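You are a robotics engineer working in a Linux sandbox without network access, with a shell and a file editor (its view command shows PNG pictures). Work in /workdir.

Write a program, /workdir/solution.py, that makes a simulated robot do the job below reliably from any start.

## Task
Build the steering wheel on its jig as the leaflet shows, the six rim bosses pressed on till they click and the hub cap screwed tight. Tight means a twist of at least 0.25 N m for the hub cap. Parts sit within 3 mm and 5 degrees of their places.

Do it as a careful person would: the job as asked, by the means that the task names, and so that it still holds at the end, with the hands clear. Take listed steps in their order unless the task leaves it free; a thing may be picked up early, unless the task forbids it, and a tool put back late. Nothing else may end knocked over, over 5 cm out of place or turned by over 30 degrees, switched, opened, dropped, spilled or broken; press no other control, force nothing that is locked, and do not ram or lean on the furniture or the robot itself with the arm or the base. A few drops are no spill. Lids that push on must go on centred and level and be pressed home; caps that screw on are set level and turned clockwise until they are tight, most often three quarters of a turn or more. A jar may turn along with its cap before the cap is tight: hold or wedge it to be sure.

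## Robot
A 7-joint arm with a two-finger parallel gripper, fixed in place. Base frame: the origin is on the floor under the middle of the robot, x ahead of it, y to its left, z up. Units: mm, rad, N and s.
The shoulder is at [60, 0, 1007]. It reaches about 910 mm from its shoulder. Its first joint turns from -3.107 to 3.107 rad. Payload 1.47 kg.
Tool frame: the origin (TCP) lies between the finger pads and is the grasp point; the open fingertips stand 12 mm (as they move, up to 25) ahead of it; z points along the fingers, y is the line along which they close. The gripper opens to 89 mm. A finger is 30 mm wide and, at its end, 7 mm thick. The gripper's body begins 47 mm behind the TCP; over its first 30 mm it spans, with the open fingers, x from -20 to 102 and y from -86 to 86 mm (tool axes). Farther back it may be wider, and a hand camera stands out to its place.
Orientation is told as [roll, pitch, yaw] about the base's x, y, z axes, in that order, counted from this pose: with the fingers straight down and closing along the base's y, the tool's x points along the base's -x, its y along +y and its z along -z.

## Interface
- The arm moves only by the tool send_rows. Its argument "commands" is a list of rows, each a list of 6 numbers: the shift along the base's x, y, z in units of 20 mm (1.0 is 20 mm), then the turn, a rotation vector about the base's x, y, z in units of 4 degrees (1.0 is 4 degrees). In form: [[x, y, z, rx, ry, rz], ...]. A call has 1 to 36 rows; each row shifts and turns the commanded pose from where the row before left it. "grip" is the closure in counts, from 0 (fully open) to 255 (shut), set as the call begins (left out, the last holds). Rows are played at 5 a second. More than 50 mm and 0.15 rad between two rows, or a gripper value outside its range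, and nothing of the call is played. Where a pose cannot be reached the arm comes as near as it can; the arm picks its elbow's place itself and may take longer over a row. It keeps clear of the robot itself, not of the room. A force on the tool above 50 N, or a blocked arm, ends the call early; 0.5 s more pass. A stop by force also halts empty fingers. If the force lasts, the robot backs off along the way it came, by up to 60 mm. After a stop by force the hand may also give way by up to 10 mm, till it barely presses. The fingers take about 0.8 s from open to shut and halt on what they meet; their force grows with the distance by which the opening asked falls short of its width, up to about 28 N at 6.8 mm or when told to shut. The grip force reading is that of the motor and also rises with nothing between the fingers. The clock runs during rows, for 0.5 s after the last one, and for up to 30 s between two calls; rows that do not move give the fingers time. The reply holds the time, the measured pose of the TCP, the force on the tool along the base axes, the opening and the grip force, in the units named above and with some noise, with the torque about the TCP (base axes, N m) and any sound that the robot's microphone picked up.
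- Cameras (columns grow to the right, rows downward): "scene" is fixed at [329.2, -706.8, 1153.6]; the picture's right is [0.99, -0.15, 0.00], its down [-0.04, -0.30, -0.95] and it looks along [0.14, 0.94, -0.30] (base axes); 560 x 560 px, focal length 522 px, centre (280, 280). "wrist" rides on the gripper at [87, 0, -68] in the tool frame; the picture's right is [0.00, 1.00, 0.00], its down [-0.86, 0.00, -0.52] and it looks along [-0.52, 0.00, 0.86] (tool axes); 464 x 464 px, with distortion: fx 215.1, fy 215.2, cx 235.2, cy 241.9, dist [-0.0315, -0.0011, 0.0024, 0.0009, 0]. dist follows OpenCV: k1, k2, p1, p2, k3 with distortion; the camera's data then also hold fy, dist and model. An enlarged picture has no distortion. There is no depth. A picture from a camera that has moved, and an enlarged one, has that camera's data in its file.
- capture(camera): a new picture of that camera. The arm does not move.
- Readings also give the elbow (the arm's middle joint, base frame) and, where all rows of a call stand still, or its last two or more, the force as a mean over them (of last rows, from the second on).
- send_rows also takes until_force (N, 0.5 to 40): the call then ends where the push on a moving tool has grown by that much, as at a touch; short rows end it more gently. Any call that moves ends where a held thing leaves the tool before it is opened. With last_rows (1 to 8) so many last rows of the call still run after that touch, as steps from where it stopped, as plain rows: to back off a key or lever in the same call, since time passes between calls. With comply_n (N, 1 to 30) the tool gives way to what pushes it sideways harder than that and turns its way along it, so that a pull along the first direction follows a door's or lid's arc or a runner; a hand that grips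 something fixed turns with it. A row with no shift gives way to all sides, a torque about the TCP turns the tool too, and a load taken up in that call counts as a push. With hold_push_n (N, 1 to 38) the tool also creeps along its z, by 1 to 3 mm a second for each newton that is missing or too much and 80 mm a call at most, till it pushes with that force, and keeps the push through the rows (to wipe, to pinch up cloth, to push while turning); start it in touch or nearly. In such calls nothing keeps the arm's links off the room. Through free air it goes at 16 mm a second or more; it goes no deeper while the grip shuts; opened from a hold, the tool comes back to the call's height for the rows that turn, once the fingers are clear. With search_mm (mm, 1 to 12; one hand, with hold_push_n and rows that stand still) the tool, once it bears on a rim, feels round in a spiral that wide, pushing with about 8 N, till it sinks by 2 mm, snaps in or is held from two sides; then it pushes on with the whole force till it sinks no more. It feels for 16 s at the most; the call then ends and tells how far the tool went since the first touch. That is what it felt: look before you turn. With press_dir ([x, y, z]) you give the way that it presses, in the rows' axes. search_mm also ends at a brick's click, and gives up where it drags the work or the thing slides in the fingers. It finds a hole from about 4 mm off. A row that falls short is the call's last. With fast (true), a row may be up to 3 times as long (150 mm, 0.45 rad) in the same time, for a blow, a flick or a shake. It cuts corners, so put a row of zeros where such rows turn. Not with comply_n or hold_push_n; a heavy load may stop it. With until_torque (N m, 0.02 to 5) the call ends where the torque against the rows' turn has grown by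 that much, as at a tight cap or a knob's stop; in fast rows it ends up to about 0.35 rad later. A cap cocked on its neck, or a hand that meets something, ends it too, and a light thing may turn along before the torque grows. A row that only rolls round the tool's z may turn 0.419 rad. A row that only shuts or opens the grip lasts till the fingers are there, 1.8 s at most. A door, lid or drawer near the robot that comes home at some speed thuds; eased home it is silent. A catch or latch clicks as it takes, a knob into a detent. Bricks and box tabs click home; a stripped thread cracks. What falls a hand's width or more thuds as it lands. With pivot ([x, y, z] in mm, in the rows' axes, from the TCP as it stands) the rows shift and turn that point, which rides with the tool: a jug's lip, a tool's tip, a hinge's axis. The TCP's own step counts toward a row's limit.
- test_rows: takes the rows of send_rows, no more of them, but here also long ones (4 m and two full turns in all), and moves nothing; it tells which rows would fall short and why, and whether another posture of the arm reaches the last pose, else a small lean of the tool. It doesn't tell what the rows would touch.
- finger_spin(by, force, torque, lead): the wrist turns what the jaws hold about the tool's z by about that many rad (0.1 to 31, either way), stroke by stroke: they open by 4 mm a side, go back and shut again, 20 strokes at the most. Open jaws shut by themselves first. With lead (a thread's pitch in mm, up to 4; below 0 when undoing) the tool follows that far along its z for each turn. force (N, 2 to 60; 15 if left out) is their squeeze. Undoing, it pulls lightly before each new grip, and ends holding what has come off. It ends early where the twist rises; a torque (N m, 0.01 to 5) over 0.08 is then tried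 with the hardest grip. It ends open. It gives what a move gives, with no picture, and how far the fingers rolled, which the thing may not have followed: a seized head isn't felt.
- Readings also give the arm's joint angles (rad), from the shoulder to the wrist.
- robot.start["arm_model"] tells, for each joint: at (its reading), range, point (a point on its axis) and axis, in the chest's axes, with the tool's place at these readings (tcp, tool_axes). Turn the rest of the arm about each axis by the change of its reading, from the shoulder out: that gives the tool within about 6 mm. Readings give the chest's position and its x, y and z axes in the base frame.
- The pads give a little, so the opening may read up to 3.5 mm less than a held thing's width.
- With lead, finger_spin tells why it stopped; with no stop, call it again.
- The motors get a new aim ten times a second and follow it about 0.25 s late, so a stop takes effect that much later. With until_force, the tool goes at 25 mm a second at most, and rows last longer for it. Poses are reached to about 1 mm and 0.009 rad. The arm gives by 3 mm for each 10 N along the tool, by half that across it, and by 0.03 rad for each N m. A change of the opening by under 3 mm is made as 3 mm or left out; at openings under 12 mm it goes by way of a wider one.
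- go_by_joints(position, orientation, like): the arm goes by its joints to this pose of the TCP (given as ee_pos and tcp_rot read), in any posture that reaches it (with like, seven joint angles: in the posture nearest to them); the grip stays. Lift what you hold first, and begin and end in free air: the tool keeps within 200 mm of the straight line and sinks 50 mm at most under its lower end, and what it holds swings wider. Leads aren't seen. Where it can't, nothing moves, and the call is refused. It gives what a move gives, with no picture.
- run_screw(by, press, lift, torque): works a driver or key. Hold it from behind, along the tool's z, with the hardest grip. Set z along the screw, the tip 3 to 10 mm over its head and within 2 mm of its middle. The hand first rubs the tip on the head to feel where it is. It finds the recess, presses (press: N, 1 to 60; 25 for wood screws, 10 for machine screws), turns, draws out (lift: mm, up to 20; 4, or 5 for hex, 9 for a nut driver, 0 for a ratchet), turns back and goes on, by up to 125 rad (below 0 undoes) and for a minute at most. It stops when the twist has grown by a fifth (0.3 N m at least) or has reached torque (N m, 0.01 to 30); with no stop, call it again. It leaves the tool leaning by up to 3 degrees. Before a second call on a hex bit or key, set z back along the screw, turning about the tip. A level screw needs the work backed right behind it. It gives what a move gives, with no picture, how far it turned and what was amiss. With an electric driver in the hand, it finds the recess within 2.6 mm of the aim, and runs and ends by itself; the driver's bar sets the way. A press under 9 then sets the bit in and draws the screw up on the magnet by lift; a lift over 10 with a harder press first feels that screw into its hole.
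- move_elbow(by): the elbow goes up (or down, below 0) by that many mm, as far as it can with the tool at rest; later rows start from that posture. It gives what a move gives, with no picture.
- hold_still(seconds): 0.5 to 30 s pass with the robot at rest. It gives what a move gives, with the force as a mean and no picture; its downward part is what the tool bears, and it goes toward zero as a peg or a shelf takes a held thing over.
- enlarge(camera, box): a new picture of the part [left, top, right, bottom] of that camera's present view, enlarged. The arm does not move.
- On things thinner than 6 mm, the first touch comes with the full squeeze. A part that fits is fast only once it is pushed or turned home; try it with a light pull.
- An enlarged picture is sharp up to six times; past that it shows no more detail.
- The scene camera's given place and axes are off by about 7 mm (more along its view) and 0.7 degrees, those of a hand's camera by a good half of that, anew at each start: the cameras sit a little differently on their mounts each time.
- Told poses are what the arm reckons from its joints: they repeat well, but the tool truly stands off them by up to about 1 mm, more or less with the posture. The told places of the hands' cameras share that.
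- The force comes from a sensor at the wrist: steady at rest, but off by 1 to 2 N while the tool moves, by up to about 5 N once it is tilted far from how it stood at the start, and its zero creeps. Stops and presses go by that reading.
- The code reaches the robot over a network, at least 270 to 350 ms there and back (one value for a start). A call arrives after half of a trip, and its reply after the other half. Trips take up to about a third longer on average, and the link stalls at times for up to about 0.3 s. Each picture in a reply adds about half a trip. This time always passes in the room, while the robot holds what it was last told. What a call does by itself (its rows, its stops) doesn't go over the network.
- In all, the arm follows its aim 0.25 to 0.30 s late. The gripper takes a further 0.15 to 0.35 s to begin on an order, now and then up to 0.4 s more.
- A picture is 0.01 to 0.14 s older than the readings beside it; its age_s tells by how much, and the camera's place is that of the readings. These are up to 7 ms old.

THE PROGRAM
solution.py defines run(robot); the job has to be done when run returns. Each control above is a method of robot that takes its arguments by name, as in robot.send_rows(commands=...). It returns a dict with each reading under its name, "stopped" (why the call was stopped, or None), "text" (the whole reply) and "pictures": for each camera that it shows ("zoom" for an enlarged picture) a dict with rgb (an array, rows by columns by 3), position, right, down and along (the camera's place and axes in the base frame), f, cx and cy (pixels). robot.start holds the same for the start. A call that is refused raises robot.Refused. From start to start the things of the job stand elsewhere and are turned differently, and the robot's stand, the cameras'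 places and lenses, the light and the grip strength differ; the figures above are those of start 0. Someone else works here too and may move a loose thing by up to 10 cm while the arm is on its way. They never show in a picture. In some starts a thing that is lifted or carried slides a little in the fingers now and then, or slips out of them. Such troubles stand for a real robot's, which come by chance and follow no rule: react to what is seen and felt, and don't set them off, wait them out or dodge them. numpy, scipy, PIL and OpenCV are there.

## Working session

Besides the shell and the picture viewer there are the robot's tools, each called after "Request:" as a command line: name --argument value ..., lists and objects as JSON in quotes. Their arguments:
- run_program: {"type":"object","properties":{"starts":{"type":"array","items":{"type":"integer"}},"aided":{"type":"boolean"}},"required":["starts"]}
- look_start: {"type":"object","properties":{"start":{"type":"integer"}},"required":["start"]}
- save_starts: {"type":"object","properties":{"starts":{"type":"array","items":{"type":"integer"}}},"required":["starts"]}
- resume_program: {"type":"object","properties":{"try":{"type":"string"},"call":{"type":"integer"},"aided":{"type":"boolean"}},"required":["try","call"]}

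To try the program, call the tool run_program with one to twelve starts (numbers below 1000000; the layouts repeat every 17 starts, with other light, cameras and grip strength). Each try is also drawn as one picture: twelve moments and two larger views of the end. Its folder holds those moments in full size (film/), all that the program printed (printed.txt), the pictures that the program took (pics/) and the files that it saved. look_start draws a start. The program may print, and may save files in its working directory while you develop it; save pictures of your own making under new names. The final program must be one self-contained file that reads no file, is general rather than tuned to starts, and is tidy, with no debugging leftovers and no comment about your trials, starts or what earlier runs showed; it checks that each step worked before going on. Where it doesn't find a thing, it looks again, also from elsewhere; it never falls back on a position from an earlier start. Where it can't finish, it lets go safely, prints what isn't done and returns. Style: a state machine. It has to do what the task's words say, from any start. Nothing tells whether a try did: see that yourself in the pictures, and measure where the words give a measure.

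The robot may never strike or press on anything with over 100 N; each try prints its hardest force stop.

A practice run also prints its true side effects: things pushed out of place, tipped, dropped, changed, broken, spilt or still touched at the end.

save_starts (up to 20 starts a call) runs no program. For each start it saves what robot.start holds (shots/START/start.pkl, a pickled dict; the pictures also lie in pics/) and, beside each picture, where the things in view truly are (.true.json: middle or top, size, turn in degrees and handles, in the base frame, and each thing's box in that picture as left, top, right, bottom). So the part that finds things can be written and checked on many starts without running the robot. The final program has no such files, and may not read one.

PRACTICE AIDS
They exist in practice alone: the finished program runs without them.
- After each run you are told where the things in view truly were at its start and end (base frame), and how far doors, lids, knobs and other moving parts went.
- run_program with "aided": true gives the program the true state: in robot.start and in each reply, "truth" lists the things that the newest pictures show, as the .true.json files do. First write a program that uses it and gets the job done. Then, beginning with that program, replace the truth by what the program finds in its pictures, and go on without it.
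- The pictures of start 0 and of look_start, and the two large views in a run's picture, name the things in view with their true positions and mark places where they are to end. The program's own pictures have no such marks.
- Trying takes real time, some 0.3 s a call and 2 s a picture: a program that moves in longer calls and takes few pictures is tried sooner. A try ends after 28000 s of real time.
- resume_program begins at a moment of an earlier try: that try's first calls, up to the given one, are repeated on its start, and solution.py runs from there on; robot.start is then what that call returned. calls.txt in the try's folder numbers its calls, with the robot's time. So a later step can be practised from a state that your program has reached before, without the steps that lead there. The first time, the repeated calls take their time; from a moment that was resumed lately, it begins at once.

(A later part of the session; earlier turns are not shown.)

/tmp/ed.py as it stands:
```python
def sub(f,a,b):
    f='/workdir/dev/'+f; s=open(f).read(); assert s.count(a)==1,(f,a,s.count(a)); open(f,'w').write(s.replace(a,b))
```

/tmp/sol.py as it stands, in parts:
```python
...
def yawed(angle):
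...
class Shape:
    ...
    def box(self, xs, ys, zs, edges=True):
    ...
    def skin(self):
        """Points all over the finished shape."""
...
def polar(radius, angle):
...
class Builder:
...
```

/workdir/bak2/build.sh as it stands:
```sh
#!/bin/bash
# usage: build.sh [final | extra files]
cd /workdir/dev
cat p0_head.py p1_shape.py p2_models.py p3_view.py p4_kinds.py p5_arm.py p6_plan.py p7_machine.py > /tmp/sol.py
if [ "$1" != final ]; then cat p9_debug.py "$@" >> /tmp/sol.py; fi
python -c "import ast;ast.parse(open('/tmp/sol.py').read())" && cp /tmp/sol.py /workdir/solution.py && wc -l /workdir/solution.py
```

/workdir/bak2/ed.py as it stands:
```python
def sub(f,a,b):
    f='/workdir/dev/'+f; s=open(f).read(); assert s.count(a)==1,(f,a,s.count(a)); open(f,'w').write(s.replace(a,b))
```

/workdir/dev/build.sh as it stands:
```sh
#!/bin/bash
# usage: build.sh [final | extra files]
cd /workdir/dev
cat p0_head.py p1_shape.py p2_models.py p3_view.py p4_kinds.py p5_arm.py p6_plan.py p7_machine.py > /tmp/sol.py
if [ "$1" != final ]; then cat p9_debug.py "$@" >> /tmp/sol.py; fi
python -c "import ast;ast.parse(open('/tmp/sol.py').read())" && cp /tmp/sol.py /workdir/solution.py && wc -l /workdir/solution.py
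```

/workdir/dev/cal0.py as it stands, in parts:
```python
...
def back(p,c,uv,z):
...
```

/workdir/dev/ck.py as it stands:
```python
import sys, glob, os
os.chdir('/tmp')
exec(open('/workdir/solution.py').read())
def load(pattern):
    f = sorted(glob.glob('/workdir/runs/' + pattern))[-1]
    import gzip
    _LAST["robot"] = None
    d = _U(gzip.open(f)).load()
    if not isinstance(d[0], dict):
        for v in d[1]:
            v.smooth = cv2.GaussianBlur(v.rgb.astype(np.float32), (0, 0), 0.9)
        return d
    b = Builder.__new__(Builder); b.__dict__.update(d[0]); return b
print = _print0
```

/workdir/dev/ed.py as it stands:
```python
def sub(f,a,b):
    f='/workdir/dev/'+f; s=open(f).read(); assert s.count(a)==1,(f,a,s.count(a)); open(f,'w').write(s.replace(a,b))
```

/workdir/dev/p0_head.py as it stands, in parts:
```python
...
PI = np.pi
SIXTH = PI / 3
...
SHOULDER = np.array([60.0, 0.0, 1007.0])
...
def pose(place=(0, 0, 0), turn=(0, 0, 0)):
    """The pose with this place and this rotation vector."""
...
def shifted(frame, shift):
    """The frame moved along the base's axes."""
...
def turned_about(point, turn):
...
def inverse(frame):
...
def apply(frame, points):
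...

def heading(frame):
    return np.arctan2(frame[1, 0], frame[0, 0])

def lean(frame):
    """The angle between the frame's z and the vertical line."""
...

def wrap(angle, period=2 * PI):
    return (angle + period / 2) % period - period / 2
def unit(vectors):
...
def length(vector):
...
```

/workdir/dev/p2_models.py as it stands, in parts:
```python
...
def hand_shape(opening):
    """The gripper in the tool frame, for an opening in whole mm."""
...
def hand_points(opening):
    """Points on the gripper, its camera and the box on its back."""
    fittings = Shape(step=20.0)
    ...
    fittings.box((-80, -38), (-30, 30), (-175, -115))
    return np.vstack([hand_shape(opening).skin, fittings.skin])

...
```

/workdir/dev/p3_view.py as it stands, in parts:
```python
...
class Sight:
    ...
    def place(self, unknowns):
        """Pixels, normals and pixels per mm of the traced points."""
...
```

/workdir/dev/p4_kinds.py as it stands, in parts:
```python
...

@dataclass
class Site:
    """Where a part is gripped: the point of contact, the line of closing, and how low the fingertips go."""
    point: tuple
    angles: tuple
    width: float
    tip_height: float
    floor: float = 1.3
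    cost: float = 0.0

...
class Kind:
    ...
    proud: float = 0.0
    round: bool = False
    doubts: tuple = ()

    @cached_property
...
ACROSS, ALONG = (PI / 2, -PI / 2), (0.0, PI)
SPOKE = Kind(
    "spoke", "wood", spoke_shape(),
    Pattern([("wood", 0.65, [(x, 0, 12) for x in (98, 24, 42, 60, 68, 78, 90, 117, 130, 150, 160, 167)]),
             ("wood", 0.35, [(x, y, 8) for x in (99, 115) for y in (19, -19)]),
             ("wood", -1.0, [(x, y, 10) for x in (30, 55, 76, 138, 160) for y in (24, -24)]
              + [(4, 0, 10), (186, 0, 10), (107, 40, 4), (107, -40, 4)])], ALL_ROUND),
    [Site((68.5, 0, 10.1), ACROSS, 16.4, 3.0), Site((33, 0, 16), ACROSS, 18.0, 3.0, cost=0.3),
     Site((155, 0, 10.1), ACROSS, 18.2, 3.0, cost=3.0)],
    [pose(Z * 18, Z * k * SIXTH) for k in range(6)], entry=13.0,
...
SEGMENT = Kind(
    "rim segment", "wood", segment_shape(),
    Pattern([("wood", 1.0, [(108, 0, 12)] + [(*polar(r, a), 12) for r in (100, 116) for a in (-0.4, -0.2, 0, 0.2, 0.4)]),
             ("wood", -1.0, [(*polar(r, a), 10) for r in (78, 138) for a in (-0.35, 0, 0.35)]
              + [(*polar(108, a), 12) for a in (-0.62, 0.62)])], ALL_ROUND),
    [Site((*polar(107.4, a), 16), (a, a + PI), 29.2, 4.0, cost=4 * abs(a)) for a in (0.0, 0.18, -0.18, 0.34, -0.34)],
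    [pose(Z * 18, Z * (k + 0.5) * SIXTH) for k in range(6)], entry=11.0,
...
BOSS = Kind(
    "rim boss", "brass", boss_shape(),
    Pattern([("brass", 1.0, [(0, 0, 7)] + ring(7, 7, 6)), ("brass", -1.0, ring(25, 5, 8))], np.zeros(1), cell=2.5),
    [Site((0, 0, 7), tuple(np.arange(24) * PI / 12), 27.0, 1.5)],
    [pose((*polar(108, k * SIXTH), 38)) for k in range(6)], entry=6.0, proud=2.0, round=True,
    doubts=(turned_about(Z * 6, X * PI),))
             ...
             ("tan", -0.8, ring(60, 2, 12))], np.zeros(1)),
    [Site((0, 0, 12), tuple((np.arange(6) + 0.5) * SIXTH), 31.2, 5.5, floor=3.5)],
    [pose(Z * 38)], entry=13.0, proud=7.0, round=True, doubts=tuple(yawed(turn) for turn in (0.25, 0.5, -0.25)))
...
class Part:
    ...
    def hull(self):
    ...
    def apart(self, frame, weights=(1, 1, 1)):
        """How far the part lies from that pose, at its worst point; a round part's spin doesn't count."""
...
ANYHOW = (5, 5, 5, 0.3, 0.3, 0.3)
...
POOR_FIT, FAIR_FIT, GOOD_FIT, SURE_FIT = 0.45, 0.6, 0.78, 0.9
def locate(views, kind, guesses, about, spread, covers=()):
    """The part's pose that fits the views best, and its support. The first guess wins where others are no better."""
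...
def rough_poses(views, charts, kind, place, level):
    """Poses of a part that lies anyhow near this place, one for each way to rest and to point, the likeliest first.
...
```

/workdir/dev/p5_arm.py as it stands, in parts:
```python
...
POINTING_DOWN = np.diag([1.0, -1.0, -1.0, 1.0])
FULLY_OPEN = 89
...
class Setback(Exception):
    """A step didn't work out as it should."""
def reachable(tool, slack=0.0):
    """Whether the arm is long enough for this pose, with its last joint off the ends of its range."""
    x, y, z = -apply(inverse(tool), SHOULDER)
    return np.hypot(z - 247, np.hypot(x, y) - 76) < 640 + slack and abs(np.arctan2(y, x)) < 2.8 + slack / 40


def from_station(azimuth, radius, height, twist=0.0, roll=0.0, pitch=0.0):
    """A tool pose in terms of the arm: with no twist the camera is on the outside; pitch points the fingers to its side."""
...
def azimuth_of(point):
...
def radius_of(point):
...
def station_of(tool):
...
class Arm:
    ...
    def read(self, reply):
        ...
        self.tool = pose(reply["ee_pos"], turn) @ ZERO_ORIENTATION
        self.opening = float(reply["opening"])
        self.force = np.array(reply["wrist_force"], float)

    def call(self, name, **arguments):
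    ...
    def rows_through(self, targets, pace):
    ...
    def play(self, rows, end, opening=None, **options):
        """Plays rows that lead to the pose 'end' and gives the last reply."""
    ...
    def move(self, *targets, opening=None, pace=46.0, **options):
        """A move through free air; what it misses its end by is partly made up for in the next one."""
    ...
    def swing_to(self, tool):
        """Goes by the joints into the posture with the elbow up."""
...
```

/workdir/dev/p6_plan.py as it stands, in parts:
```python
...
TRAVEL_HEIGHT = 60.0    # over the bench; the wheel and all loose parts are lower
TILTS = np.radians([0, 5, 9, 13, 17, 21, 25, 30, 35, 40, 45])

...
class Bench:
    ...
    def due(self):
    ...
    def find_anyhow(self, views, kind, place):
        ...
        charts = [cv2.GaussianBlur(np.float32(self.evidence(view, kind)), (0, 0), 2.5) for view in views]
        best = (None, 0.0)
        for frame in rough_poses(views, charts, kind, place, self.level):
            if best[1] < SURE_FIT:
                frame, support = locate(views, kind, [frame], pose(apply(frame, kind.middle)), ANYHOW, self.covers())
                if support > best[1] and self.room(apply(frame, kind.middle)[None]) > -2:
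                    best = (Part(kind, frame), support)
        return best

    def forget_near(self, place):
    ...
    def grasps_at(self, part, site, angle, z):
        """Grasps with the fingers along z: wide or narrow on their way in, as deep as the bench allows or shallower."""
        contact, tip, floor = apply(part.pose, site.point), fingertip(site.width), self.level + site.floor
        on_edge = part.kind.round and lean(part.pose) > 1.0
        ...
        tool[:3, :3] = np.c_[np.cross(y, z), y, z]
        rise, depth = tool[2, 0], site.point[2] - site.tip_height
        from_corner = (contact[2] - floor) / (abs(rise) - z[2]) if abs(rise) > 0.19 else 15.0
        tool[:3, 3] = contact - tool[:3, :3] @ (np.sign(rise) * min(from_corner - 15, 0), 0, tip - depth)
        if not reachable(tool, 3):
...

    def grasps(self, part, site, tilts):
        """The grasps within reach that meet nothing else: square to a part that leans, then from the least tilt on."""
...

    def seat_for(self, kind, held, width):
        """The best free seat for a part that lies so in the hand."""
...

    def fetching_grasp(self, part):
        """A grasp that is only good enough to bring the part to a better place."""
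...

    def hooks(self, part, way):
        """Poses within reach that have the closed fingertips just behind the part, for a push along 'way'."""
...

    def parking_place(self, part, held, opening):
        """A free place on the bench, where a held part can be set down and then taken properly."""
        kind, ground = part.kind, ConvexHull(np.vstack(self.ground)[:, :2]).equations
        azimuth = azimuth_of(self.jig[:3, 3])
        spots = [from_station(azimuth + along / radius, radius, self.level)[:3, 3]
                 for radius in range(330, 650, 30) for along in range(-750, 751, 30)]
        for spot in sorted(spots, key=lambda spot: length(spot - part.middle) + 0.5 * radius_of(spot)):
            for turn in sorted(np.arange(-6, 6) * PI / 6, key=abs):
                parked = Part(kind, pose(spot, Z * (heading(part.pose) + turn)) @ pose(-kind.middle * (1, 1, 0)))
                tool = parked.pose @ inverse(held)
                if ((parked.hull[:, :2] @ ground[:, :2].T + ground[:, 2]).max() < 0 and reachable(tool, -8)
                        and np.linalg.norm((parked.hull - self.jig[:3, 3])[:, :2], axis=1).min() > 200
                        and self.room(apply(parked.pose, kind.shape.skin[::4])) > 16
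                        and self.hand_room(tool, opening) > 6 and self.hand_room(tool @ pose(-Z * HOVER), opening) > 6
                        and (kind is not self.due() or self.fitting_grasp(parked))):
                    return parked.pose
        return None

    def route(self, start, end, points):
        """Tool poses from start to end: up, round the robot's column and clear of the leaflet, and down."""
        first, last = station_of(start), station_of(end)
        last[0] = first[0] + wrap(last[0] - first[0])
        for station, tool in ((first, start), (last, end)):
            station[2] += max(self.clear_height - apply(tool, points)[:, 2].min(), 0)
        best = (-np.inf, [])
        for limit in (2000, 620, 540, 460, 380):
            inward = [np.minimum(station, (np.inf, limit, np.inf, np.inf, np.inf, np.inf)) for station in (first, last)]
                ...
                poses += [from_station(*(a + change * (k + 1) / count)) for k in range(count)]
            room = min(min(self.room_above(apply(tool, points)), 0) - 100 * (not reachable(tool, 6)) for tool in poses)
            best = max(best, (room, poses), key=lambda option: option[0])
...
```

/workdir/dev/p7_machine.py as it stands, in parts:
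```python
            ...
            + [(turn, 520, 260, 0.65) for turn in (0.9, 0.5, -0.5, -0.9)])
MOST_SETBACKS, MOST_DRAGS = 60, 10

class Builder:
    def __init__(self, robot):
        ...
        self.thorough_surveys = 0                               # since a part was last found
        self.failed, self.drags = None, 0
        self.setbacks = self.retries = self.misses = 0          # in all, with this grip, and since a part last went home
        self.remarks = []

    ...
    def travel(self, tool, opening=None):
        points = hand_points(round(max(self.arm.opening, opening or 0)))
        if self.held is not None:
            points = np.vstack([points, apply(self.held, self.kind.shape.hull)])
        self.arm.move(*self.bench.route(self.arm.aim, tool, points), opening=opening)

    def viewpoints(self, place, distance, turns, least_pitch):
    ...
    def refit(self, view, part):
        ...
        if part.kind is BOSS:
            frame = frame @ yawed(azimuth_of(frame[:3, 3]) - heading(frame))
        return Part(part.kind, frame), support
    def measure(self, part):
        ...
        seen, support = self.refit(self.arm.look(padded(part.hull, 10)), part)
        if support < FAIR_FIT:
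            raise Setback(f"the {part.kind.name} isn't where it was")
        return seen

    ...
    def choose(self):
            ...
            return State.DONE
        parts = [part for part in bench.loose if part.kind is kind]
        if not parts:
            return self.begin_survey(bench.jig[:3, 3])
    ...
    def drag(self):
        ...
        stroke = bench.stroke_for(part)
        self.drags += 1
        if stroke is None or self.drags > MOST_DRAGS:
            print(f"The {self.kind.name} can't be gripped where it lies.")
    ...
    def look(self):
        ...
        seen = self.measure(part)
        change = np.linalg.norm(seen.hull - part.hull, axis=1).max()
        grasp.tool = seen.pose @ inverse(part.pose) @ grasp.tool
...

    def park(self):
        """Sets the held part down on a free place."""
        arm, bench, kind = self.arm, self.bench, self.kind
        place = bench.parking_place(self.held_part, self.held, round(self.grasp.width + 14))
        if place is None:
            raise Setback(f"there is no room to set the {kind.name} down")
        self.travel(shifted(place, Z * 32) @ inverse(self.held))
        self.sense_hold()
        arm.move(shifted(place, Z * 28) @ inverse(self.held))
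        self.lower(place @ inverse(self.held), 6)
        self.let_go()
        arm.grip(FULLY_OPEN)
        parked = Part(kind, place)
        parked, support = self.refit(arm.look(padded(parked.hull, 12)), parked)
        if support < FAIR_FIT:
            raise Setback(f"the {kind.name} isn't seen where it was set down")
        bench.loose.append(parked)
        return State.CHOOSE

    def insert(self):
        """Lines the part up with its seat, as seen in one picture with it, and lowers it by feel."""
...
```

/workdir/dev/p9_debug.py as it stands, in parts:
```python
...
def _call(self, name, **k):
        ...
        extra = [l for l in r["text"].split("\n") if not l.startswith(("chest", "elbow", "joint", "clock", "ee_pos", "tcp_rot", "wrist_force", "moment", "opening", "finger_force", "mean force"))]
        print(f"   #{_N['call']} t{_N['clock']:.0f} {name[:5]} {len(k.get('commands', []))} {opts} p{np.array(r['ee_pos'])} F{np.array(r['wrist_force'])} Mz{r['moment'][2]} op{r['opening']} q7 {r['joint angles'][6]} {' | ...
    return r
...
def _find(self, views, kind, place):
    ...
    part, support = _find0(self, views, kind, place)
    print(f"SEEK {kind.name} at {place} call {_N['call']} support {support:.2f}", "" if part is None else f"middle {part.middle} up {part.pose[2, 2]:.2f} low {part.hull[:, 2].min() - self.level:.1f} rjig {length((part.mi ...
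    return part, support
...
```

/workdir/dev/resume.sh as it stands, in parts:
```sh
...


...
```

View /tmp/m.png

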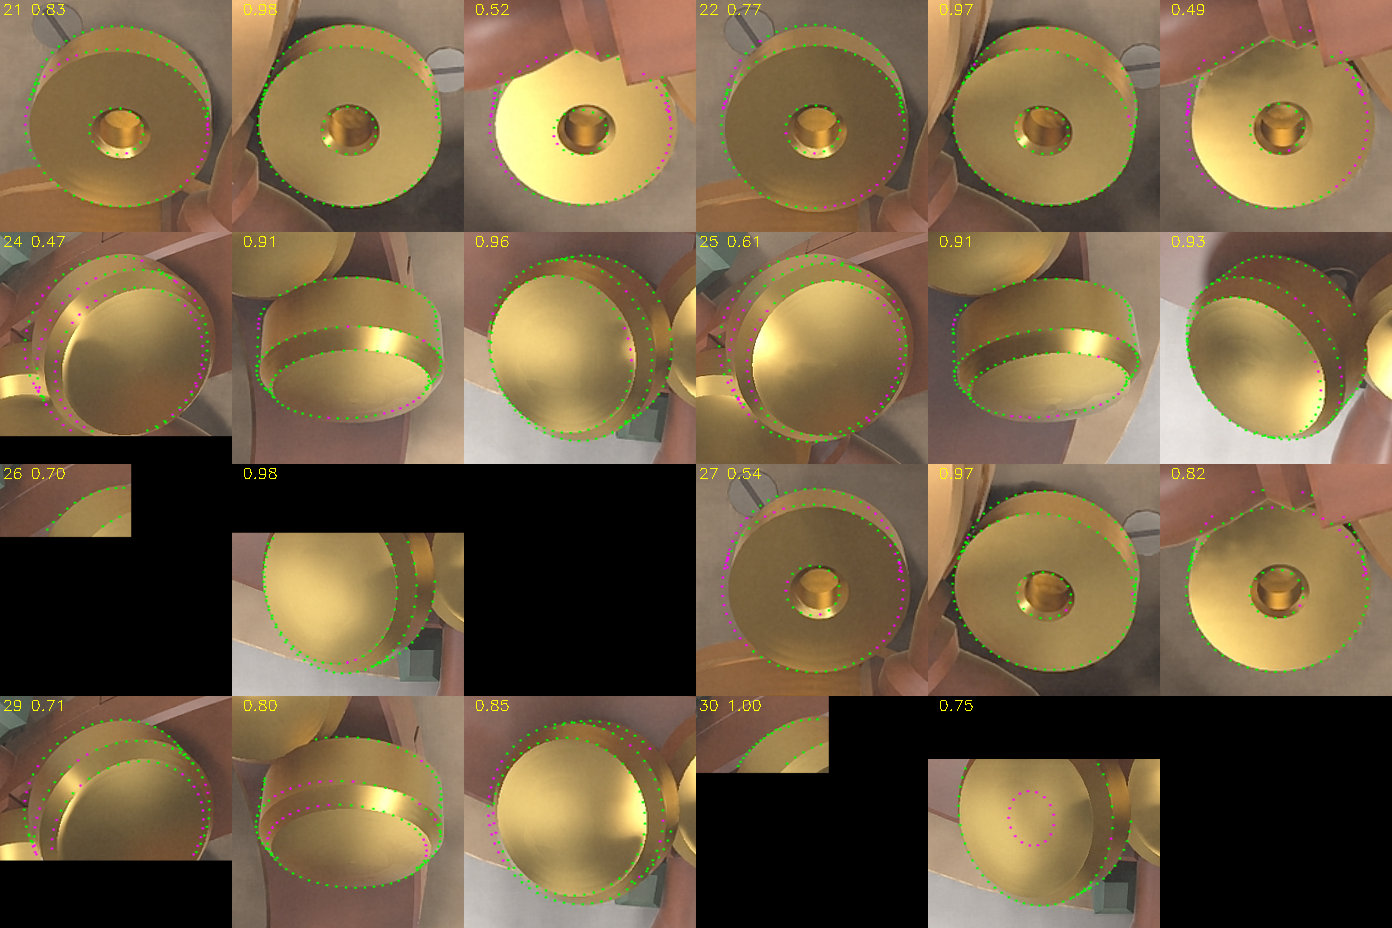

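```bash
cd /workdir/dev; cp -r . ../bak3; cat > /tmp/e1.py <<'F'
from ed import sub
# --- sites
sub('p4_kinds.py','''    """Where a part is gripped: the point of contact, the line of closing, and how low the fingertips go."""
    point: tuple
    angles: tuple
    width: float
    tip_height: float
    floor: float = 1.3
''','''    """Where a part is gripped: the pads touch it up to 'rise' over this point, and the fingertips go 'depth' past that."""
    point: tuple
    angles: tuple
    width: float
    rise: float
    depth: float
    floor: float = 1.3
''')
sub('p4_kinds.py','''    [Site((68.5, 0, 10.1), ACROSS, 16.4, 3.0), Site((33, 0, 16), ACROSS, 18.0, 3.0, cost=0.3),
     Site((155, 0, 10.1), ACROSS, 18.2, 3.0, cost=3.0)],''','''    [Site((68.5, 0, 10.1), ACROSS, 16.4, 0.0, 7.1), Site((33, 0, 10), ACROSS, 18.0, 6.0, 13.0, cost=0.3),
     Site((155, 0, 10.1), ACROSS, 18.2, 0.0, 7.1, cost=3.0)],''')
sub('p4_kinds.py','Site((*polar(107.4, a), 16), (a, a + PI), 29.2, 4.0, cost','Site((*polar(107.4, a), 10), (a, a + PI), 29.2, 6.0, 12.0, cost')
sub('p4_kinds.py','Site((0, 0, 7), tuple(np.arange(24) * PI / 12), 27.0, 1.5)','Site((0, 0, 4), tuple(np.arange(24) * PI / 12), 27.0, 3.0, 5.5)')
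sub('p4_kinds.py','Site((0, 0, 12), tuple((np.arange(6) + 0.5) * SIXTH), 31.2, 5.5, floor=3.5)','Site((0, 0, 9.5), tuple((np.arange(6) + 0.5) * SIXTH), 31.2, 2.5, 6.5, floor=3.5)')
sub('p6_plan.py','contact, tip, floor = apply(part.pose, site.point), fingertip','contact, tip, floor = apply(part.pose, site.point) + Z * site.rise, fingertip')
sub('p6_plan.py','rise, depth = tool[2, 0], site.point[2] - site.tip_height','slant, depth = tool[2, 0], site.depth')
sub('p6_plan.py','(abs(rise) - z[2]) if abs(rise) > 0.19','(abs(slant) - z[2]) if abs(slant) > 0.19')
sub('p6_plan.py','np.sign(rise) * min','np.sign(slant) * min')
sub('p2_models.py','''    """Points on the gripper, its camera and the box on its back."""''','''    """Points on the gripper, its camera, the box on its back and the wrist."""''')
sub('p2_models.py','''    return np.vstack([hand_shape(opening).skin''','''    fittings.step = 60.0
    fittings.box((-50, 50), (-50, 50), (-310, -190))
    return np.vstack([hand_shape(opening).skin''')
sub('p0_head.py','''def wrap(''','''def off_upright(frame):
    return np.arccos(np.clip(frame[2, 2], -1, 1))


def wrap(''')
# --- arm
sub('p5_arm.py','''    """Whether the arm is long enough for this pose, with its last joint off the ends of its range."""
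    x, y, z = -apply(inverse(tool), SHOULDER)
    return np.hypot(z - 247, np.hypot(x, y) - 76) < 640 + slack and abs(np.arctan2(y, x)) < 2.8 + slack / 40
''','''    """Whether the arm is long enough for this pose, with its wrist off its column and off the ends of its range."""
    x, y, z = -apply(inverse(tool), SHOULDER)
    return (np.hypot(z - 247, np.hypot(x, y) - 76) < 640 + slack and abs(np.arctan2(y, x)) < 2.8 + slack / 40
            and radius_of(apply(tool, -Z * 247)) > 200 - slack)
''')
sub('p5_arm.py','''        self.opening = float(reply["opening"])
''','''        self.opening = float(reply["opening"])
        self.askew = abs(reply["joint angles"][0] - azimuth_of(apply(self.tool, -Z * 247))) > 1.2
''')
# --- plans
s=open('p6_plan.py').read()
a=s.index('    def grasps(self'); b=s.index('    def seat_for')
s=s[:a]+'''    def feasible(self, grasp):
        """Whether the grasp is within reach and the hand meets nothing else on its way in."""
        steps = [(grasp.tool @ pose(-Z * back), grasp.opening) for back in (0, 12, 25, 45)] + [(grasp.hover, FULLY_OPEN)]
        return (reachable(grasp.tool) and reachable(grasp.hover, 2)
                and all(self.hand_room(*step, grasp.part) > 2.5 for step in steps))

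    def grasps(self, part, site, tilts):
        """The feasible grasps: square to a part that leans, then from the least tilt on."""
        outward = azimuth_of(apply(part.pose, site.point))
        square = outward + wrap(heading(part.pose) + site.angles[0] - outward, PI / 2)
        ways = [outward, square] if abs(square - outward) > 0.05 else [outward]
        fans = [[tilted(tilt, way) for way in ways[:1 + bool(tilt)]] for tilt in tilts]
        if 0.05 < lean(part.pose) < 0.7:
            fans.insert(0, [-part.pose[:3, 2] * np.sign(part.pose[2, 2])])
        for fan in fans:
            found = [grasp for z in fan for angle in site.angles for grasp in self.grasps_at(part, site, angle, z)]
            yield from filter(self.feasible, sorted(found, key=lambda grasp: grasp.cost))

'''+s[b:]
a=s.index('    def fetching_grasp'); b=s.index('    def hooks')
s=s[:a]+'''    def turning_grasp(self, part):
        """The grasp that best allows to turn an overturned part back; the hand is tilted beforehand the other way."""
        outward, found = azimuth_of(part.middle), []
        for site, quarter, tilt in product(part.kind.sites, range(4), TILTS[::2] + 0.13):
            on_rim = part.kind.round and lean(part.pose) < 1.0
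            way = (outward if on_rim else heading(part.pose, 2 * part.kind.round) + site.angles[0]) + quarter * PI / 2
            if tilt < 0.5 or abs(np.sin(way - outward)) > 0.75:
                for angle in site.angles:
                    for grasp in islice(self.grasps_at(part, site, angle, tilted(tilt, way)), 1):
                        left = off_upright(release(part.kind, inverse(grasp.tool) @ part.pose, grasp.opening, Z))
                        found += [(grasp.cost + 30 * left, grasp)] * int(left < part.kind.topples)
        return next(filter(self.feasible, (grasp for _, grasp in sorted(found, key=lambda pair: pair[0]))), None)

    def fetching_grasp(self, part):
        """A grasp that is only good enough to bring the part to a better place."""
        turning = off_upright(part.pose) > 0.8 and self.turning_grasp(part)
        found = (next(self.grasps(part, site, TILTS), None) for site in part.kind.sites)
        return turning or min(filter(None, found), key=lambda grasp: grasp.cost, default=None)

'''+s[b:]
a=s.index('    def parking_place'); b=s.index('    def route')
s=s[:a]+'''    def parking_place(self, part, held, opening):
        """A free place on the bench to let a held part go: its pose then, and the pose in which it should come to rest."""
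        kind, ground = part.kind, ConvexHull(np.vstack(self.ground)[:, :2]).equations
        freed = release(kind, held, opening, Z)
        upright = off_upright(freed) < kind.topples
        freed = freed if upright else release(kind, held, opening, -Z)
        rest = turned_about(kind.middle, X * PI * (not upright))
        rest = pose(apply(freed, kind.middle) * (1, 1, 0), Z * heading(freed)) @ pose(-kind.middle * (1, 1, 0)) @ rest
        azimuth = azimuth_of(self.jig[:3, 3])
        spots = [from_station(azimuth + along / radius, radius, self.level)[:3, 3]
                 for radius in range(330, 650, 30) for along in range(-750, 751, 30)]
        for spot in sorted(spots, key=lambda spot: length(spot - part.middle) + 0.5 * radius_of(spot)):
            for turn in sorted(np.arange(-6, 6) * PI / 6, key=abs):
                frame = pose(spot, Z * (heading(part.pose) - heading(freed) + turn))
                parked, tool = Part(kind, frame @ rest), frame @ freed @ inverse(held)
                sideways = abs(np.sin(heading(tool, 2) - azimuth_of(spot))) > 0.85
                if ((parked.hull[:, :2] @ ground[:, :2].T + ground[:, 2]).max() < 0
                        and reachable(tool, -8) and (lean(tool) < 0.85 or sideways)
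                        and np.linalg.norm((parked.hull - self.jig[:3, 3])[:, :2], axis=1).min() > 200
                        and self.room(apply(parked.pose, kind.shape.skin[::4])) > 16
                        and self.hand_room(tool, opening) > 6 and self.hand_room(tool @ pose(-Z * HOVER), opening) > 6
                        and (kind is not self.due() or (self.fitting_grasp if upright else self.turning_grasp)(parked))):
                    return frame @ freed, parked.pose
        raise Setback(f"there is no room to set the {kind.name} down")

'''+s[b:]
s=s.replace('''

@dataclass
class Grasp:''','''

def tilted(tilt, way):
    """The direction that is tilted so far from straight down, toward this heading."""
    return np.array([*polar(np.sin(tilt), way), -np.cos(tilt)])


LEANS = np.array([tilted(tilt, way) for tilt, way in product(np.radians(np.arange(0, 81, 4)), np.arange(24) * PI / 12)])


def release(kind, held, opening, side):
    """The pose over the origin in which a held part can be let go with this side as nearly up as the hand allows."""
    wanted = held[:3, :3] @ side
    ups = np.vstack([LEANS, wanted])
    lowest = (apply(held, kind.shape.hull) @ ups.T).min(0)
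    gap = np.maximum(lowest + 1 - (hand_points(opening) @ ups.T).min(0), 0)
    fall = ups @ apply(held, kind.middle) - lowest + gap - kind.middle[2]
    cost = np.arccos(np.clip(ups @ wanted, -1, 1)) + 0.012 * gap + 10 * ((gap > 12) | (fall > 55) | (ups[:, 2] > -0.15))
    best = cost.argmin()
    swing = np.cross(ups[best], -Z)
    frame = POINTING_DOWN @ pose(turn=unit(swing) * np.arcsin(min(length(swing), 1))) @ held
    return shifted(frame, (*-apply(frame, kind.middle)[:2], gap[best] - apply(frame, kind.shape.hull)[:, 2].min()))


@dataclass
class Grasp:''',1)
s=s.replace('''            room = min(min(self.room_above''','''            poses = [shifted(tool, Z * max(self.clear_height - apply(tool, points)[:, 2].min(), 0)) for tool in poses]
            room = min(min(self.room_above''')
s=s.replace('''        best = (None, 0.0)
        for frame in rough_poses(views, charts, kind, place, self.level):
            if best[1] < SURE_FIT:
                frame, support = locate(views, kind, [frame], pose(apply(frame, kind.middle)), ANYHOW, self.covers())
                if support > best[1] and self.room(apply(frame, kind.middle)[None]) > -2:
                    best = (Part(kind, frame), support)
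        return best
''','''        fits = [locate(views, kind, [frame], pose(apply(frame, kind.middle)), ANYHOW, self.covers())
                for frame in rough_poses(views, charts, kind, place, self.level)]
        fits = [(Part(kind, frame), support * (self.room(apply(frame, kind.middle)[None]) > -2)) for frame, support in fits]
        return max(fits, key=lambda pair: pair[1] + 0.04 * pair[0].pose[2, 2])
''')
open('p6_plan.py','w').write(s)
sub('p0_head.py','''def heading(frame):
    return np.arctan2(frame[1, 0], frame[0, 0])''','''def heading(frame, axis=0):
    return np.arctan2(frame[1, axis], frame[0, axis])''')
sub('p4_kinds.py','''    round: bool = False
''','''    round: bool = False
    topples: float = 1.1
''')
sub('p4_kinds.py','entry=6.0, proud=2.0, round=True,','entry=6.0, proud=2.0, round=True, topples=1.74,')
# --- machine
s=open('p7_machine.py').read()
a=s.index('    def park(self)'); b=s.index('    def insert(self)')
s=s[:a]+'''    def park(self):
        """Sets the held part down on a free place; one that was overturned is left to tip upright."""
        arm, bench, kind = self.arm, self.bench, self.kind
        self.detours += 1
        freed, rest = bench.parking_place(self.held_part, self.held, round(self.grasp.width + 14))
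        self.travel(shifted(freed, Z * 32) @ inverse(self.held))
        self.sense_hold()
        target = freed @ inverse(self.held)
        floor = bench.level + 3 - apply(target, hand_points(round(arm.opening)))[:, 2].min()
        arm.move(shifted(target, Z * 28), until_force=8)
        self.lower(shifted(target, Z * max(floor, 0)), 6)
        self.let_go()
        arm.grip(FULLY_OPEN)
        self.part = Part(kind, rest)
        if off_upright(freed) > 0.3:
            return self.begin_survey(self.part.middle)
        bench.loose.append(self.measure(self.part))
        return State.CHOOSE

'''+s[b:]
open('p7_machine.py','w').write(s)
sub('p7_machine.py','''        self.drags += 1
        if stroke is None or self.drags > MOST_DRAGS:''','''        self.detours += 1
        if stroke is None:''')
sub('p7_machine.py','MOST_SETBACKS, MOST_DRAGS = 60, 10','MOST_SETBACKS, MOST_DETOURS = 60, 20')
sub('p7_machine.py','''        self.failed, self.drags = None, 0
        self.setbacks = self.retries = self.misses = 0          # in all, with this grip, and since a part last went home
''','''        self.failed = None
        self.setbacks = self.retries = 0                        # in all, and with this grip
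        self.misses = self.detours = 0                          # since a part last went home
''')
sub('p7_machine.py','''        self.misses = 0
        return''','''        self.misses = self.detours = 0
        return''')
sub('p7_machine.py','''        parts = [part for part in bench.loose if part.kind is kind]
''','''        if self.detours > MOST_DETOURS:
            print(f"No {kind.name} can be brought to where it can be taken properly.")
            return State.GIVE_UP
        parts = [part for part in bench.loose if part.kind is kind]
''')
sub('p7_machine.py','''        self.arm.move(*self.bench.route(self.arm.aim, tool, points), opening=opening)
''','''        if arm.askew:
            middle = from_station(azimuth_of(arm.aim[:3, 3]), 460, bench.clear_height + 170, np.clip(station_of(arm.aim)[3], -2, 2))
            arm.play(arm.rows_through(bench.route(arm.aim, middle, points), 46.0), middle)
            arm.swing_to(middle)
        arm.move(*bench.route(arm.aim, tool, points), opening=opening)
''')
sub('p7_machine.py','''        points = hand_points(round(max(self.arm.opening, opening or 0)))
''','''        """Goes there through free air. An elbow that has wandered off to one side is first put back."""
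        arm, bench = self.arm, self.bench
        points = hand_points(round(max(arm.opening, opening or 0)))
''')
sub('p7_machine.py','''        if support < FAIR_FIT:
            return State.SEEK
        self.part, self.seat''','''        if support > POOR_FIT and length((part.middle - place)[:2]) > 15 + kind.size / 2:
            self.suspects.insert(0, (kind, part.middle))
            return State.SEEK
        if support < FAIR_FIT + 0.05:
            return State.SEEK
        self.part, self.seat''')
sub('p9_debug.py',"q7 {r['joint angles'][6]}","q{np.round(r['joint angles'], 1)} az{azimuth_of(apply(self.tool, -Z * 247)):.1f}")
sub('p9_debug.py','''f"middle {part.middle} up {part.pose[2, 2]:.2f} low {part.hull[:, 2].min() - self.level:.1f} rjig {length((part.middle - self.jig[:3, 3])[:2]):.0f}")''','''f"up {part.pose[2, 2]:.1f} z {part.middle[2] - self.level:.0f} rjig {length((part.middle - self.jig[:3, 3])[:2]):.0f}")''')
sub('p9_debug.py','''    print(f"SEEK {kind.name} at {place} call {_N['call']} support {support:.2f}",''','''    print("   " * int(support < 0.45 or (part.pose[2, 2] > 0.99 and part.middle[2] - self.level < 15)) + f"SEEK {kind.name[-5:]} {support:.2f}",''')
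F
python /tmp/e1.py; ./build.sh; cat > /tmp/t2.py <<'F'
exec(open('/workdir/dev/ck.py').read())
import time
b = load('021_start10/ck*_choose.pk'); B=b.bench; B.loose=[p for p in B.loose if p.kind is not SPOKE]
B.due=lambda: K
for K in (SPOKE,SEGMENT,BOSS):
  for name,turn in (('flip',X*PI),('side+',X*PI/2),('side-',-X*PI/2),('tilt',X*0.6),('flat',X*0)):
    for yaw in (0,0.8,1.57):
        f=pose(turn=Z*(yaw+0.9))@pose(turn=turn)@pose(-K.middle); f=shifted(f,(400,430,B.level-apply(f,K.shape.hull)[:,2].min()))
        p=Part(K,f); t=time.time(); g=B.fetching_grasp(p)
        if g is None: print(K.name,name,yaw,'none'); continue
        held=inverse(g.tool)@p.pose; t1=time.time()-t
        try: fr,rest=B.parking_place(p,held,round(g.width+14))
        except Setback as e: print(K.name,name,yaw,e); continue
        tool=fr@inverse(held)
        print(K.name[-5:],name,yaw,'%.1f %.1f'%(t1,time.time()-t),'site',np.round(g.site.point),'pick',np.degrees(station_of(g.tool)[3:]).round(),'free',np.degrees(station_of(tool)[3:]).round(),'r%.0f h%.0f'%(station_of(tool)[1],tool[2,3]-B.level),'off %.0f gap %.0f'%(np.degrees(off_upright(fr)),Part(K,fr).hull[:,2].min()-B.level))
F
python /tmp/t2.py
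```

```text
1989 /workdir/solution.py
spoke flip 0 0.1 0.2 site [33  0 10] pick [ 2. 42.  0.] free [ 10. -73. -20.] r480 h54 off 63 gap 0
spoke flip 0.8 0.0 0.1 site [68.  0. 10.] pick [48.  0. -0.] free [-13.   0.   0.] r513 h34 off 180 gap 0
spoke flip 1.57 0.1 0.1 site [33  0 10] pick [97.  0. 52.] free [116.  -0. -80.] r511 h102 off 48 gap 0
spoke side+ 0 0.1 0.1 site [68.  0. 10.] pick [ 1. 42.  0.] free [  0. -48.   0.] r512 h34 off 0 gap 11
spoke side+ 0.8 0.0 0.1 site [68.  0. 10.] pick [48.  7.  0.] free [ -6. -66. -18.] r519 h45 off 21 gap 7
spoke side+ 1.57 0.1 0.1 site [68.  0. 10.] pick [-87.  -7.   0.] free [12. 66. 18.] r566 h45 off 21 gap 7
spoke side- 0 0.0 0.1 site [68.  0. 10.] pick [ -1. -42.   0.] free [ 3. 48. -0.] r513 h34 off 0 gap 11
spoke side- 0.8 0.1 0.1 site [68.  0. 10.] pick [48. -7. -0.] free [157.  66. -18.] r569 h45 off 21 gap 7
spoke side- 1.57 0.1 0.2 site [68.  0. 10.] pick [-87.   7.  -0.] free [-10. -66.  18.] r566 h45 off 21 gap 7
spoke tilt 0 0.0 0.1 site [68.  0. 10.] pick [ 1. 34. -0.] free [2. 0. 0.] r513 h28 off 0 gap 0
spoke tilt 0.8 0.0 0.1 site [155.   0.  10.] pick [42.  0. -0.] free [-12. -34.  -0.] r600 h34 off 0 gap 9
spoke tilt 1.57 0.0 0.1 site [68.  0. 10.] pick [-87.   0.  -0.] free [-86.  34.  -0.] r531 h33 off 0 gap 9
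spoke flat 0 0.0 0.1 site [68.  0. 10.] pick [-0.  0. -0.] free [ 2.  0. -0.] r513 h28 off 0 gap 0
spoke flat 0.8 0.0 0.1 site [68.  0. 10.] pick [48.  0. -0.] free [-13.   0.  -0.] r513 h28 off 0 gap 0
spoke flat 1.57 0.0 0.1 site [68.  0. 10.] pick [-87.   0.  -0.] free [-86.   0.  -0.] r541 h28 off 0 gap 0
rim segment flip 0 there is no room to set the rim segment down
rim segment flip 0.8 there is no room to set the rim segment down
rim segment flip 1.57 there is no room to set the rim segment down
gment side+ 0 0.2 0.2 site [107.   0.  10.] pick [-90.  -0. -24.] free [-92.   0.  64.] r510 h25 off 2 gap 9
gment side+ 0.8 0.1 0.2 site [107.   0.  10.] pick [-44.  -0. -24.] free [-76.   0.  64.] r506 h25 off 2 gap 9
gment side+ 1.57 0.1 0.2 site [107.   0.  10.] pick [ -0.  -0. -24.] free [-62.  -0.  64.] r502 h25 off 2 gap 9
gment side- 0 0.2 0.2 site [107.   0.  10.] pick [ 89.  -0. -24.] free [121.   0.  64.] r519 h25 off 2 gap 9
gment side- 0.8 0.1 0.2 site [107.   0.  10.] pick [135.  -0. -24.] free [107.   0.  64.] r515 h25 off 2 gap 9
gment side- 1.57 0.1 0.2 site [106. -19.  10.] pick [147.  -9. -23.] free [66. 28. 48.] r512 h37 off 10 gap 9
gment tilt 0 0.0 0.1 site [107.   0.  10.] pick [-89.  -0. -34.] free [-91.  -0.  -0.] r514 h27 off 0 gap 0
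gment tilt 0.8 0.0 0.1 site [106. -19.  10.] pick [-56.   0.  -0.] free [-56.   7.  34.] r517 h32 off 0 gap 7
gment tilt 1.57 0.0 0.1 site [107.   0.  10.] pick [-0.  0. -0.] free [-1.  0. 34.] r499 h29 off 0 gap 4
gment flat 0 0.0 0.1 site [107.   0.  10.] pick [90.  0. -0.] free [91.  0. -0.] r544 h28 off 0 gap 0
gment flat 0.8 0.0 0.1 site [107.   0.  10.] pick [-45.   0.  -0.] free [-43.   0.  -0.] r543 h28 off 0 gap 0
gment flat 1.57 0.0 0.1 site [107.   0.  10.] pick [-1.  0. -0.] free [ 1.  0. -0.] r540 h28 off 0 gap 0
 boss flip 0 0.2 0.3 site [0 0 4] pick [ 90.  -0. -32.] free [94. -0. 64.] r541 h25 off 84 gap 10
 boss flip 0.8 0.2 0.3 site [0 0 4] pick [-89.   0. -32.] free [-68.   0.  64.] r530 h25 off 84 gap 10
 boss flip 1.57 0.2 0.3 site [0 0 4] pick [ 89.  -0. -32.] free [-91.  -0.  64.] r540 h25 off 84 gap 10
 boss side+ 0 0.3 0.4 site [0 0 4] pick [-90.   0. -16.] free [-91.  -0.  60.] r540 h26 off 14 gap 11
 boss side+ 0.8 0.2 0.3 site [0 0 4] pick [-44.   0. -16.] free [-75.   0.  60.] r534 h26 off 14 gap 11
 boss side+ 1.57 0.2 0.2 site [0 0 4] pick [ -0.  -0. -16.] free [-61.  -0.  60.] r529 h26 off 14 gap 11
 boss side- 0 0.3 0.4 site [0 0 4] pick [ 90.  -0. -16.] free [94. -0. 60.] r541 h26 off 14 gap 11
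 boss side- 0.8 0.2 0.3 site [0 0 4] pick [136.  -0. -16.] free [109.   0.  60.] r547 h26 off 14 gap 11
 boss side- 1.57 0.1 0.2 site [0 0 4] pick [-0. -0. 24.] free [-57.  -0. -40.] r550 h32 off 26 gap 9
 boss tilt 0 0.0 0.1 site [0 0 4] pick [-90.  -0. -34.] free [-89.  -0.  -0.] r540 h26 off 0 gap 0
 boss tilt 0.8 0.0 0.1 site [0 0 4] pick [-44.  -0. -34.] free [-43.  -0.   0.] r534 h26 off 0 gap 0
 boss tilt 1.57 0.0 0.1 site [0 0 4] pick [-0.  0. -0.] free [ 1.  0. 34.] r527 h29 off 0 gap 7
 boss flat 0 0.0 0.1 site [0 0 4] pick [-0.  0. -0.] free [ 1.  0. -0.] r540 h26 off 0 gap 0
 boss flat 0.8 0.0 0.1 site [0 0 4] pick [ 1.  0. -0.] free [ 2.  0. -0.] r540 h26 off 0 gap 0
 boss flat 1.57 0.0 0.1 site [0 0 4] pick [-0.  0. -0.] free [ 1.  0. -0.] r540 h26 off 0 gap 0
```

```bash
cd /workdir/dev; cat > /tmp/e1.py <<'F'
from ed import sub
sub('p4_kinds.py','''    topples: float = 1.1
''','')
sub('p4_kinds.py',' topples=1.74,','')
sub('p6_plan.py','left < part.kind.topples','left < ON_ITS_SIDE')
sub('p6_plan.py','< kind.topples','< ON_ITS_SIDE')
sub('p6_plan.py','''TILTS = np''','''ON_ITS_SIDE = 1.7       # turned back at least so far, an overturned part doesn't fall on its back again
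TILTS = np''')
F
python /tmp/e1.py; ./build.sh; sed -i "s/(('flip',X\*PI),.*):/(('flip',X*PI),):/" /tmp/t2.py; python /tmp/t2.py; ls ../runs/024_start4/ck01[5-9]* ../runs/024_start5/ck05[78]*; cat > /tmp/x_stop.py <<'F'
_nf9 = Builder.note_fitted
_N["left"] = NFIT
def _nf(self):
    s = _nf9(self)
    _N["left"] -= 1
    return s if _N["left"] > 0 else State.DONE
Builder.note_fitted = _nf
F
sed 's/NFIT/2/' /tmp/x_stop.py > /tmp/x_stop2.py;  sed 's/NFIT/4/' /tmp/x_stop.py > /tmp/x_stop4.py; sed 's/NFIT/1/' /tmp/x_stop.py > /tmp/x_stop1.py
```

```text
1989 /workdir/solution.py
spoke flip 0 0.2 0.3 site [33  0 10] pick [-0.  0. 24.] free [ 58. -40. -69.] r513 h120 off 79 gap 0
spoke flip 0.8 0.1 0.1 site [33  0 10] pick [51. -0. 24.] free [ 75. -40. -69.] r504 h120 off 79 gap 0
spoke flip 1.57 0.1 0.2 site [33  0 10] pick [97.  0. 52.] free [116.  -0. -80.] r511 h102 off 48 gap 0
gment flip 0 0.2 0.3 site [107.   0.  10.] pick [ 90.  -0. -32.] free [-60.   0.  76.] r527 h51 off 72 gap 2
gment flip 0.8 0.1 0.2 site [106. -19.  10.] pick [147.  13. -30.] free [-86. -21.  77.] r543 h66 off 68 gap 0
gment flip 1.57 0.1 0.2 site [106.  19.  10.] pick [-13.  -9. -23.] free [-80.  21.  77.] r529 h69 off 76 gap 0
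 boss flip 0 0.3 0.4 site [0 0 4] pick [ 90.  -0. -32.] free [94. -0. 64.] r541 h25 off 84 gap 10
 boss flip 0.8 0.2 0.3 site [0 0 4] pick [-89.   0. -32.] free [-68.   0.  64.] r530 h25 off 84 gap 10
 boss flip 1.57 0.2 0.3 site [0 0 4] pick [ 89.  -0. -32.] free [-91.  -0.  64.] r540 h25 off 84 gap 10
../runs/024_start4/ck0152_check.pk
../runs/024_start4/ck0154_choose.pk
../runs/024_start4/ck0156_grip.pk
../runs/024_start4/ck0161_carry.pk
../runs/024_start4/ck0165_recover.pk
../runs/024_start4/ck0182_choose.pk
../runs/024_start4/ck0183_recover.pk
../runs/024_start4/ck0198_choose.pk
../runs/024_start4/ck0199_recover.pk
../runs/024_start5/ck0570_choose.pk
../runs/024_start5/ck0572_choose.pk
../runs/024_start5/ck0574_choose.pk
../runs/024_start5/ck0576_choose.pk
../runs/024_start5/ck0578_choose.pk
../runs/024_start5/ck0580_choose.pk
../runs/024_start5/ck0582_choose.pk
../runs/024_start5/ck0584_choose.pk
../runs/024_start5/ck0586_grip.pk
```

```bash
cd /workdir/dev; cat > /tmp/e1.py <<'F'
from ed import sub
sub('p7_machine.py','frame = frame @ yawed(azimuth_of(frame[:3, 3]) - heading(frame))','frame = frame @ yawed(heading(inverse(frame) @ part.pose))')
sub('p7_machine.py','change = np.linalg.norm(seen.hull - part.hull, axis=1).max()','change = seen.apart(part.pose)')
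F
python /tmp/e1.py; ./resume.sh 024_start5 570 /tmp/x_stop2.py
```

```text
/workdir/runs/024_start5/ck0570_choose.pk
2001 /workdir/solution.py
```

Request:
resume_program --try "024_start5" --call 570

```text
start 5: the program ran to its end; ended at 1227 s after 178 calls; force stops 0; side effects: none; picture: runs/025_start5/film.png
truly, at the start (base frame, mm): wheel spoke middle [186.0, 414.0, 753.0], turned -12.0 degrees; wheel spoke middle [44.0, 516.0, 753.0], turned -131.0 degrees; wheel spoke middle [-66.0, 641.0, 753.0], turned -100.0 degrees; wheel spoke middle [309.0, 605.0, 753.0], turned 40.0 degrees; wheel spoke middle [224.0, 630.0, 753.0], turned -137.0 degrees; wheel spoke middle [128.0, 725.0, 753.0], turned 105.0 degrees; rim segment middle [383.0, 80.0, 750.0], turned 17.0 degrees; rim segment middle [527.0, 9.0, 750.0], turned 83.0 degrees; rim segment middle [798.0, -11.0, 750.0], turned -157.0 degrees; rim segment middle [785.0, 273.0, 750.0], turned -37.0 degrees; rim segment middle [616.0, 356.0, 750.0], turned 34.0 degrees; rim segment middle [486.0, 153.0, 750.0], turned -111.0 degrees; rim boss middle [656.0, 144.0, 746.0], turned -99.0 degrees; rim boss middle [664.0, -10.0, 746.0], turned -30.0 degrees; rim boss middle [830.0, 144.0, 746.0], turned 158.0 degrees; rim boss middle [529.0, 210.0, 746.0], turned 124.0 degrees
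truly, at the end (base frame, mm): wheel spoke middle [314.0, 378.0, 771.0], turned 135.0 degrees; wheel spoke middle [449.0, 243.0, 771.0], turned -45.0 degrees; wheel spoke middle [289.0, 286.0, 771.0], turned -165.0 degrees; wheel spoke middle [406.0, 403.0, 771.0], turned 75.0 degrees; wheel spoke middle [357.0, 219.0, 771.0], turned -105.0 degrees; wheel spoke middle [473.0, 335.0, 771.0], turned 15.0 degrees; rim segment middle [355.0, 411.0, 768.0], turned 105.0 degrees; rim segment middle [281.0, 337.0, 768.0], turned 164.0 degrees; rim segment middle [309.0, 238.0, 768.0], turned -135.0 degrees; rim segment middle [454.0, 383.0, 768.0], turned 45.0 degrees; rim segment middle [482.0, 284.0, 768.0], turned -15.0 degrees; rim segment middle [409.0, 211.0, 768.0], turned -75.0 degrees; rim boss middle [409.0, 415.0, 784.0], turned -61.0 degrees; rim boss middle [305.0, 387.0, 784.0], turned 29.0 degrees; rim boss middle [277.0, 283.0, 784.0], turned -156.0 degrees; rim boss middle [354.0, 207.0, 784.0], turned 54.0 degrees
652 SEEK  boss 0.90 up 0.0 z 13 rjig 239
701 GRIP: the fingers closed to 0 mm, which is not on the rim boss
748 spoke: done
748 rim segment: done
748 rim boss: done
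748 hub cap: NOT DONE, 1 of 1 not fitted
```

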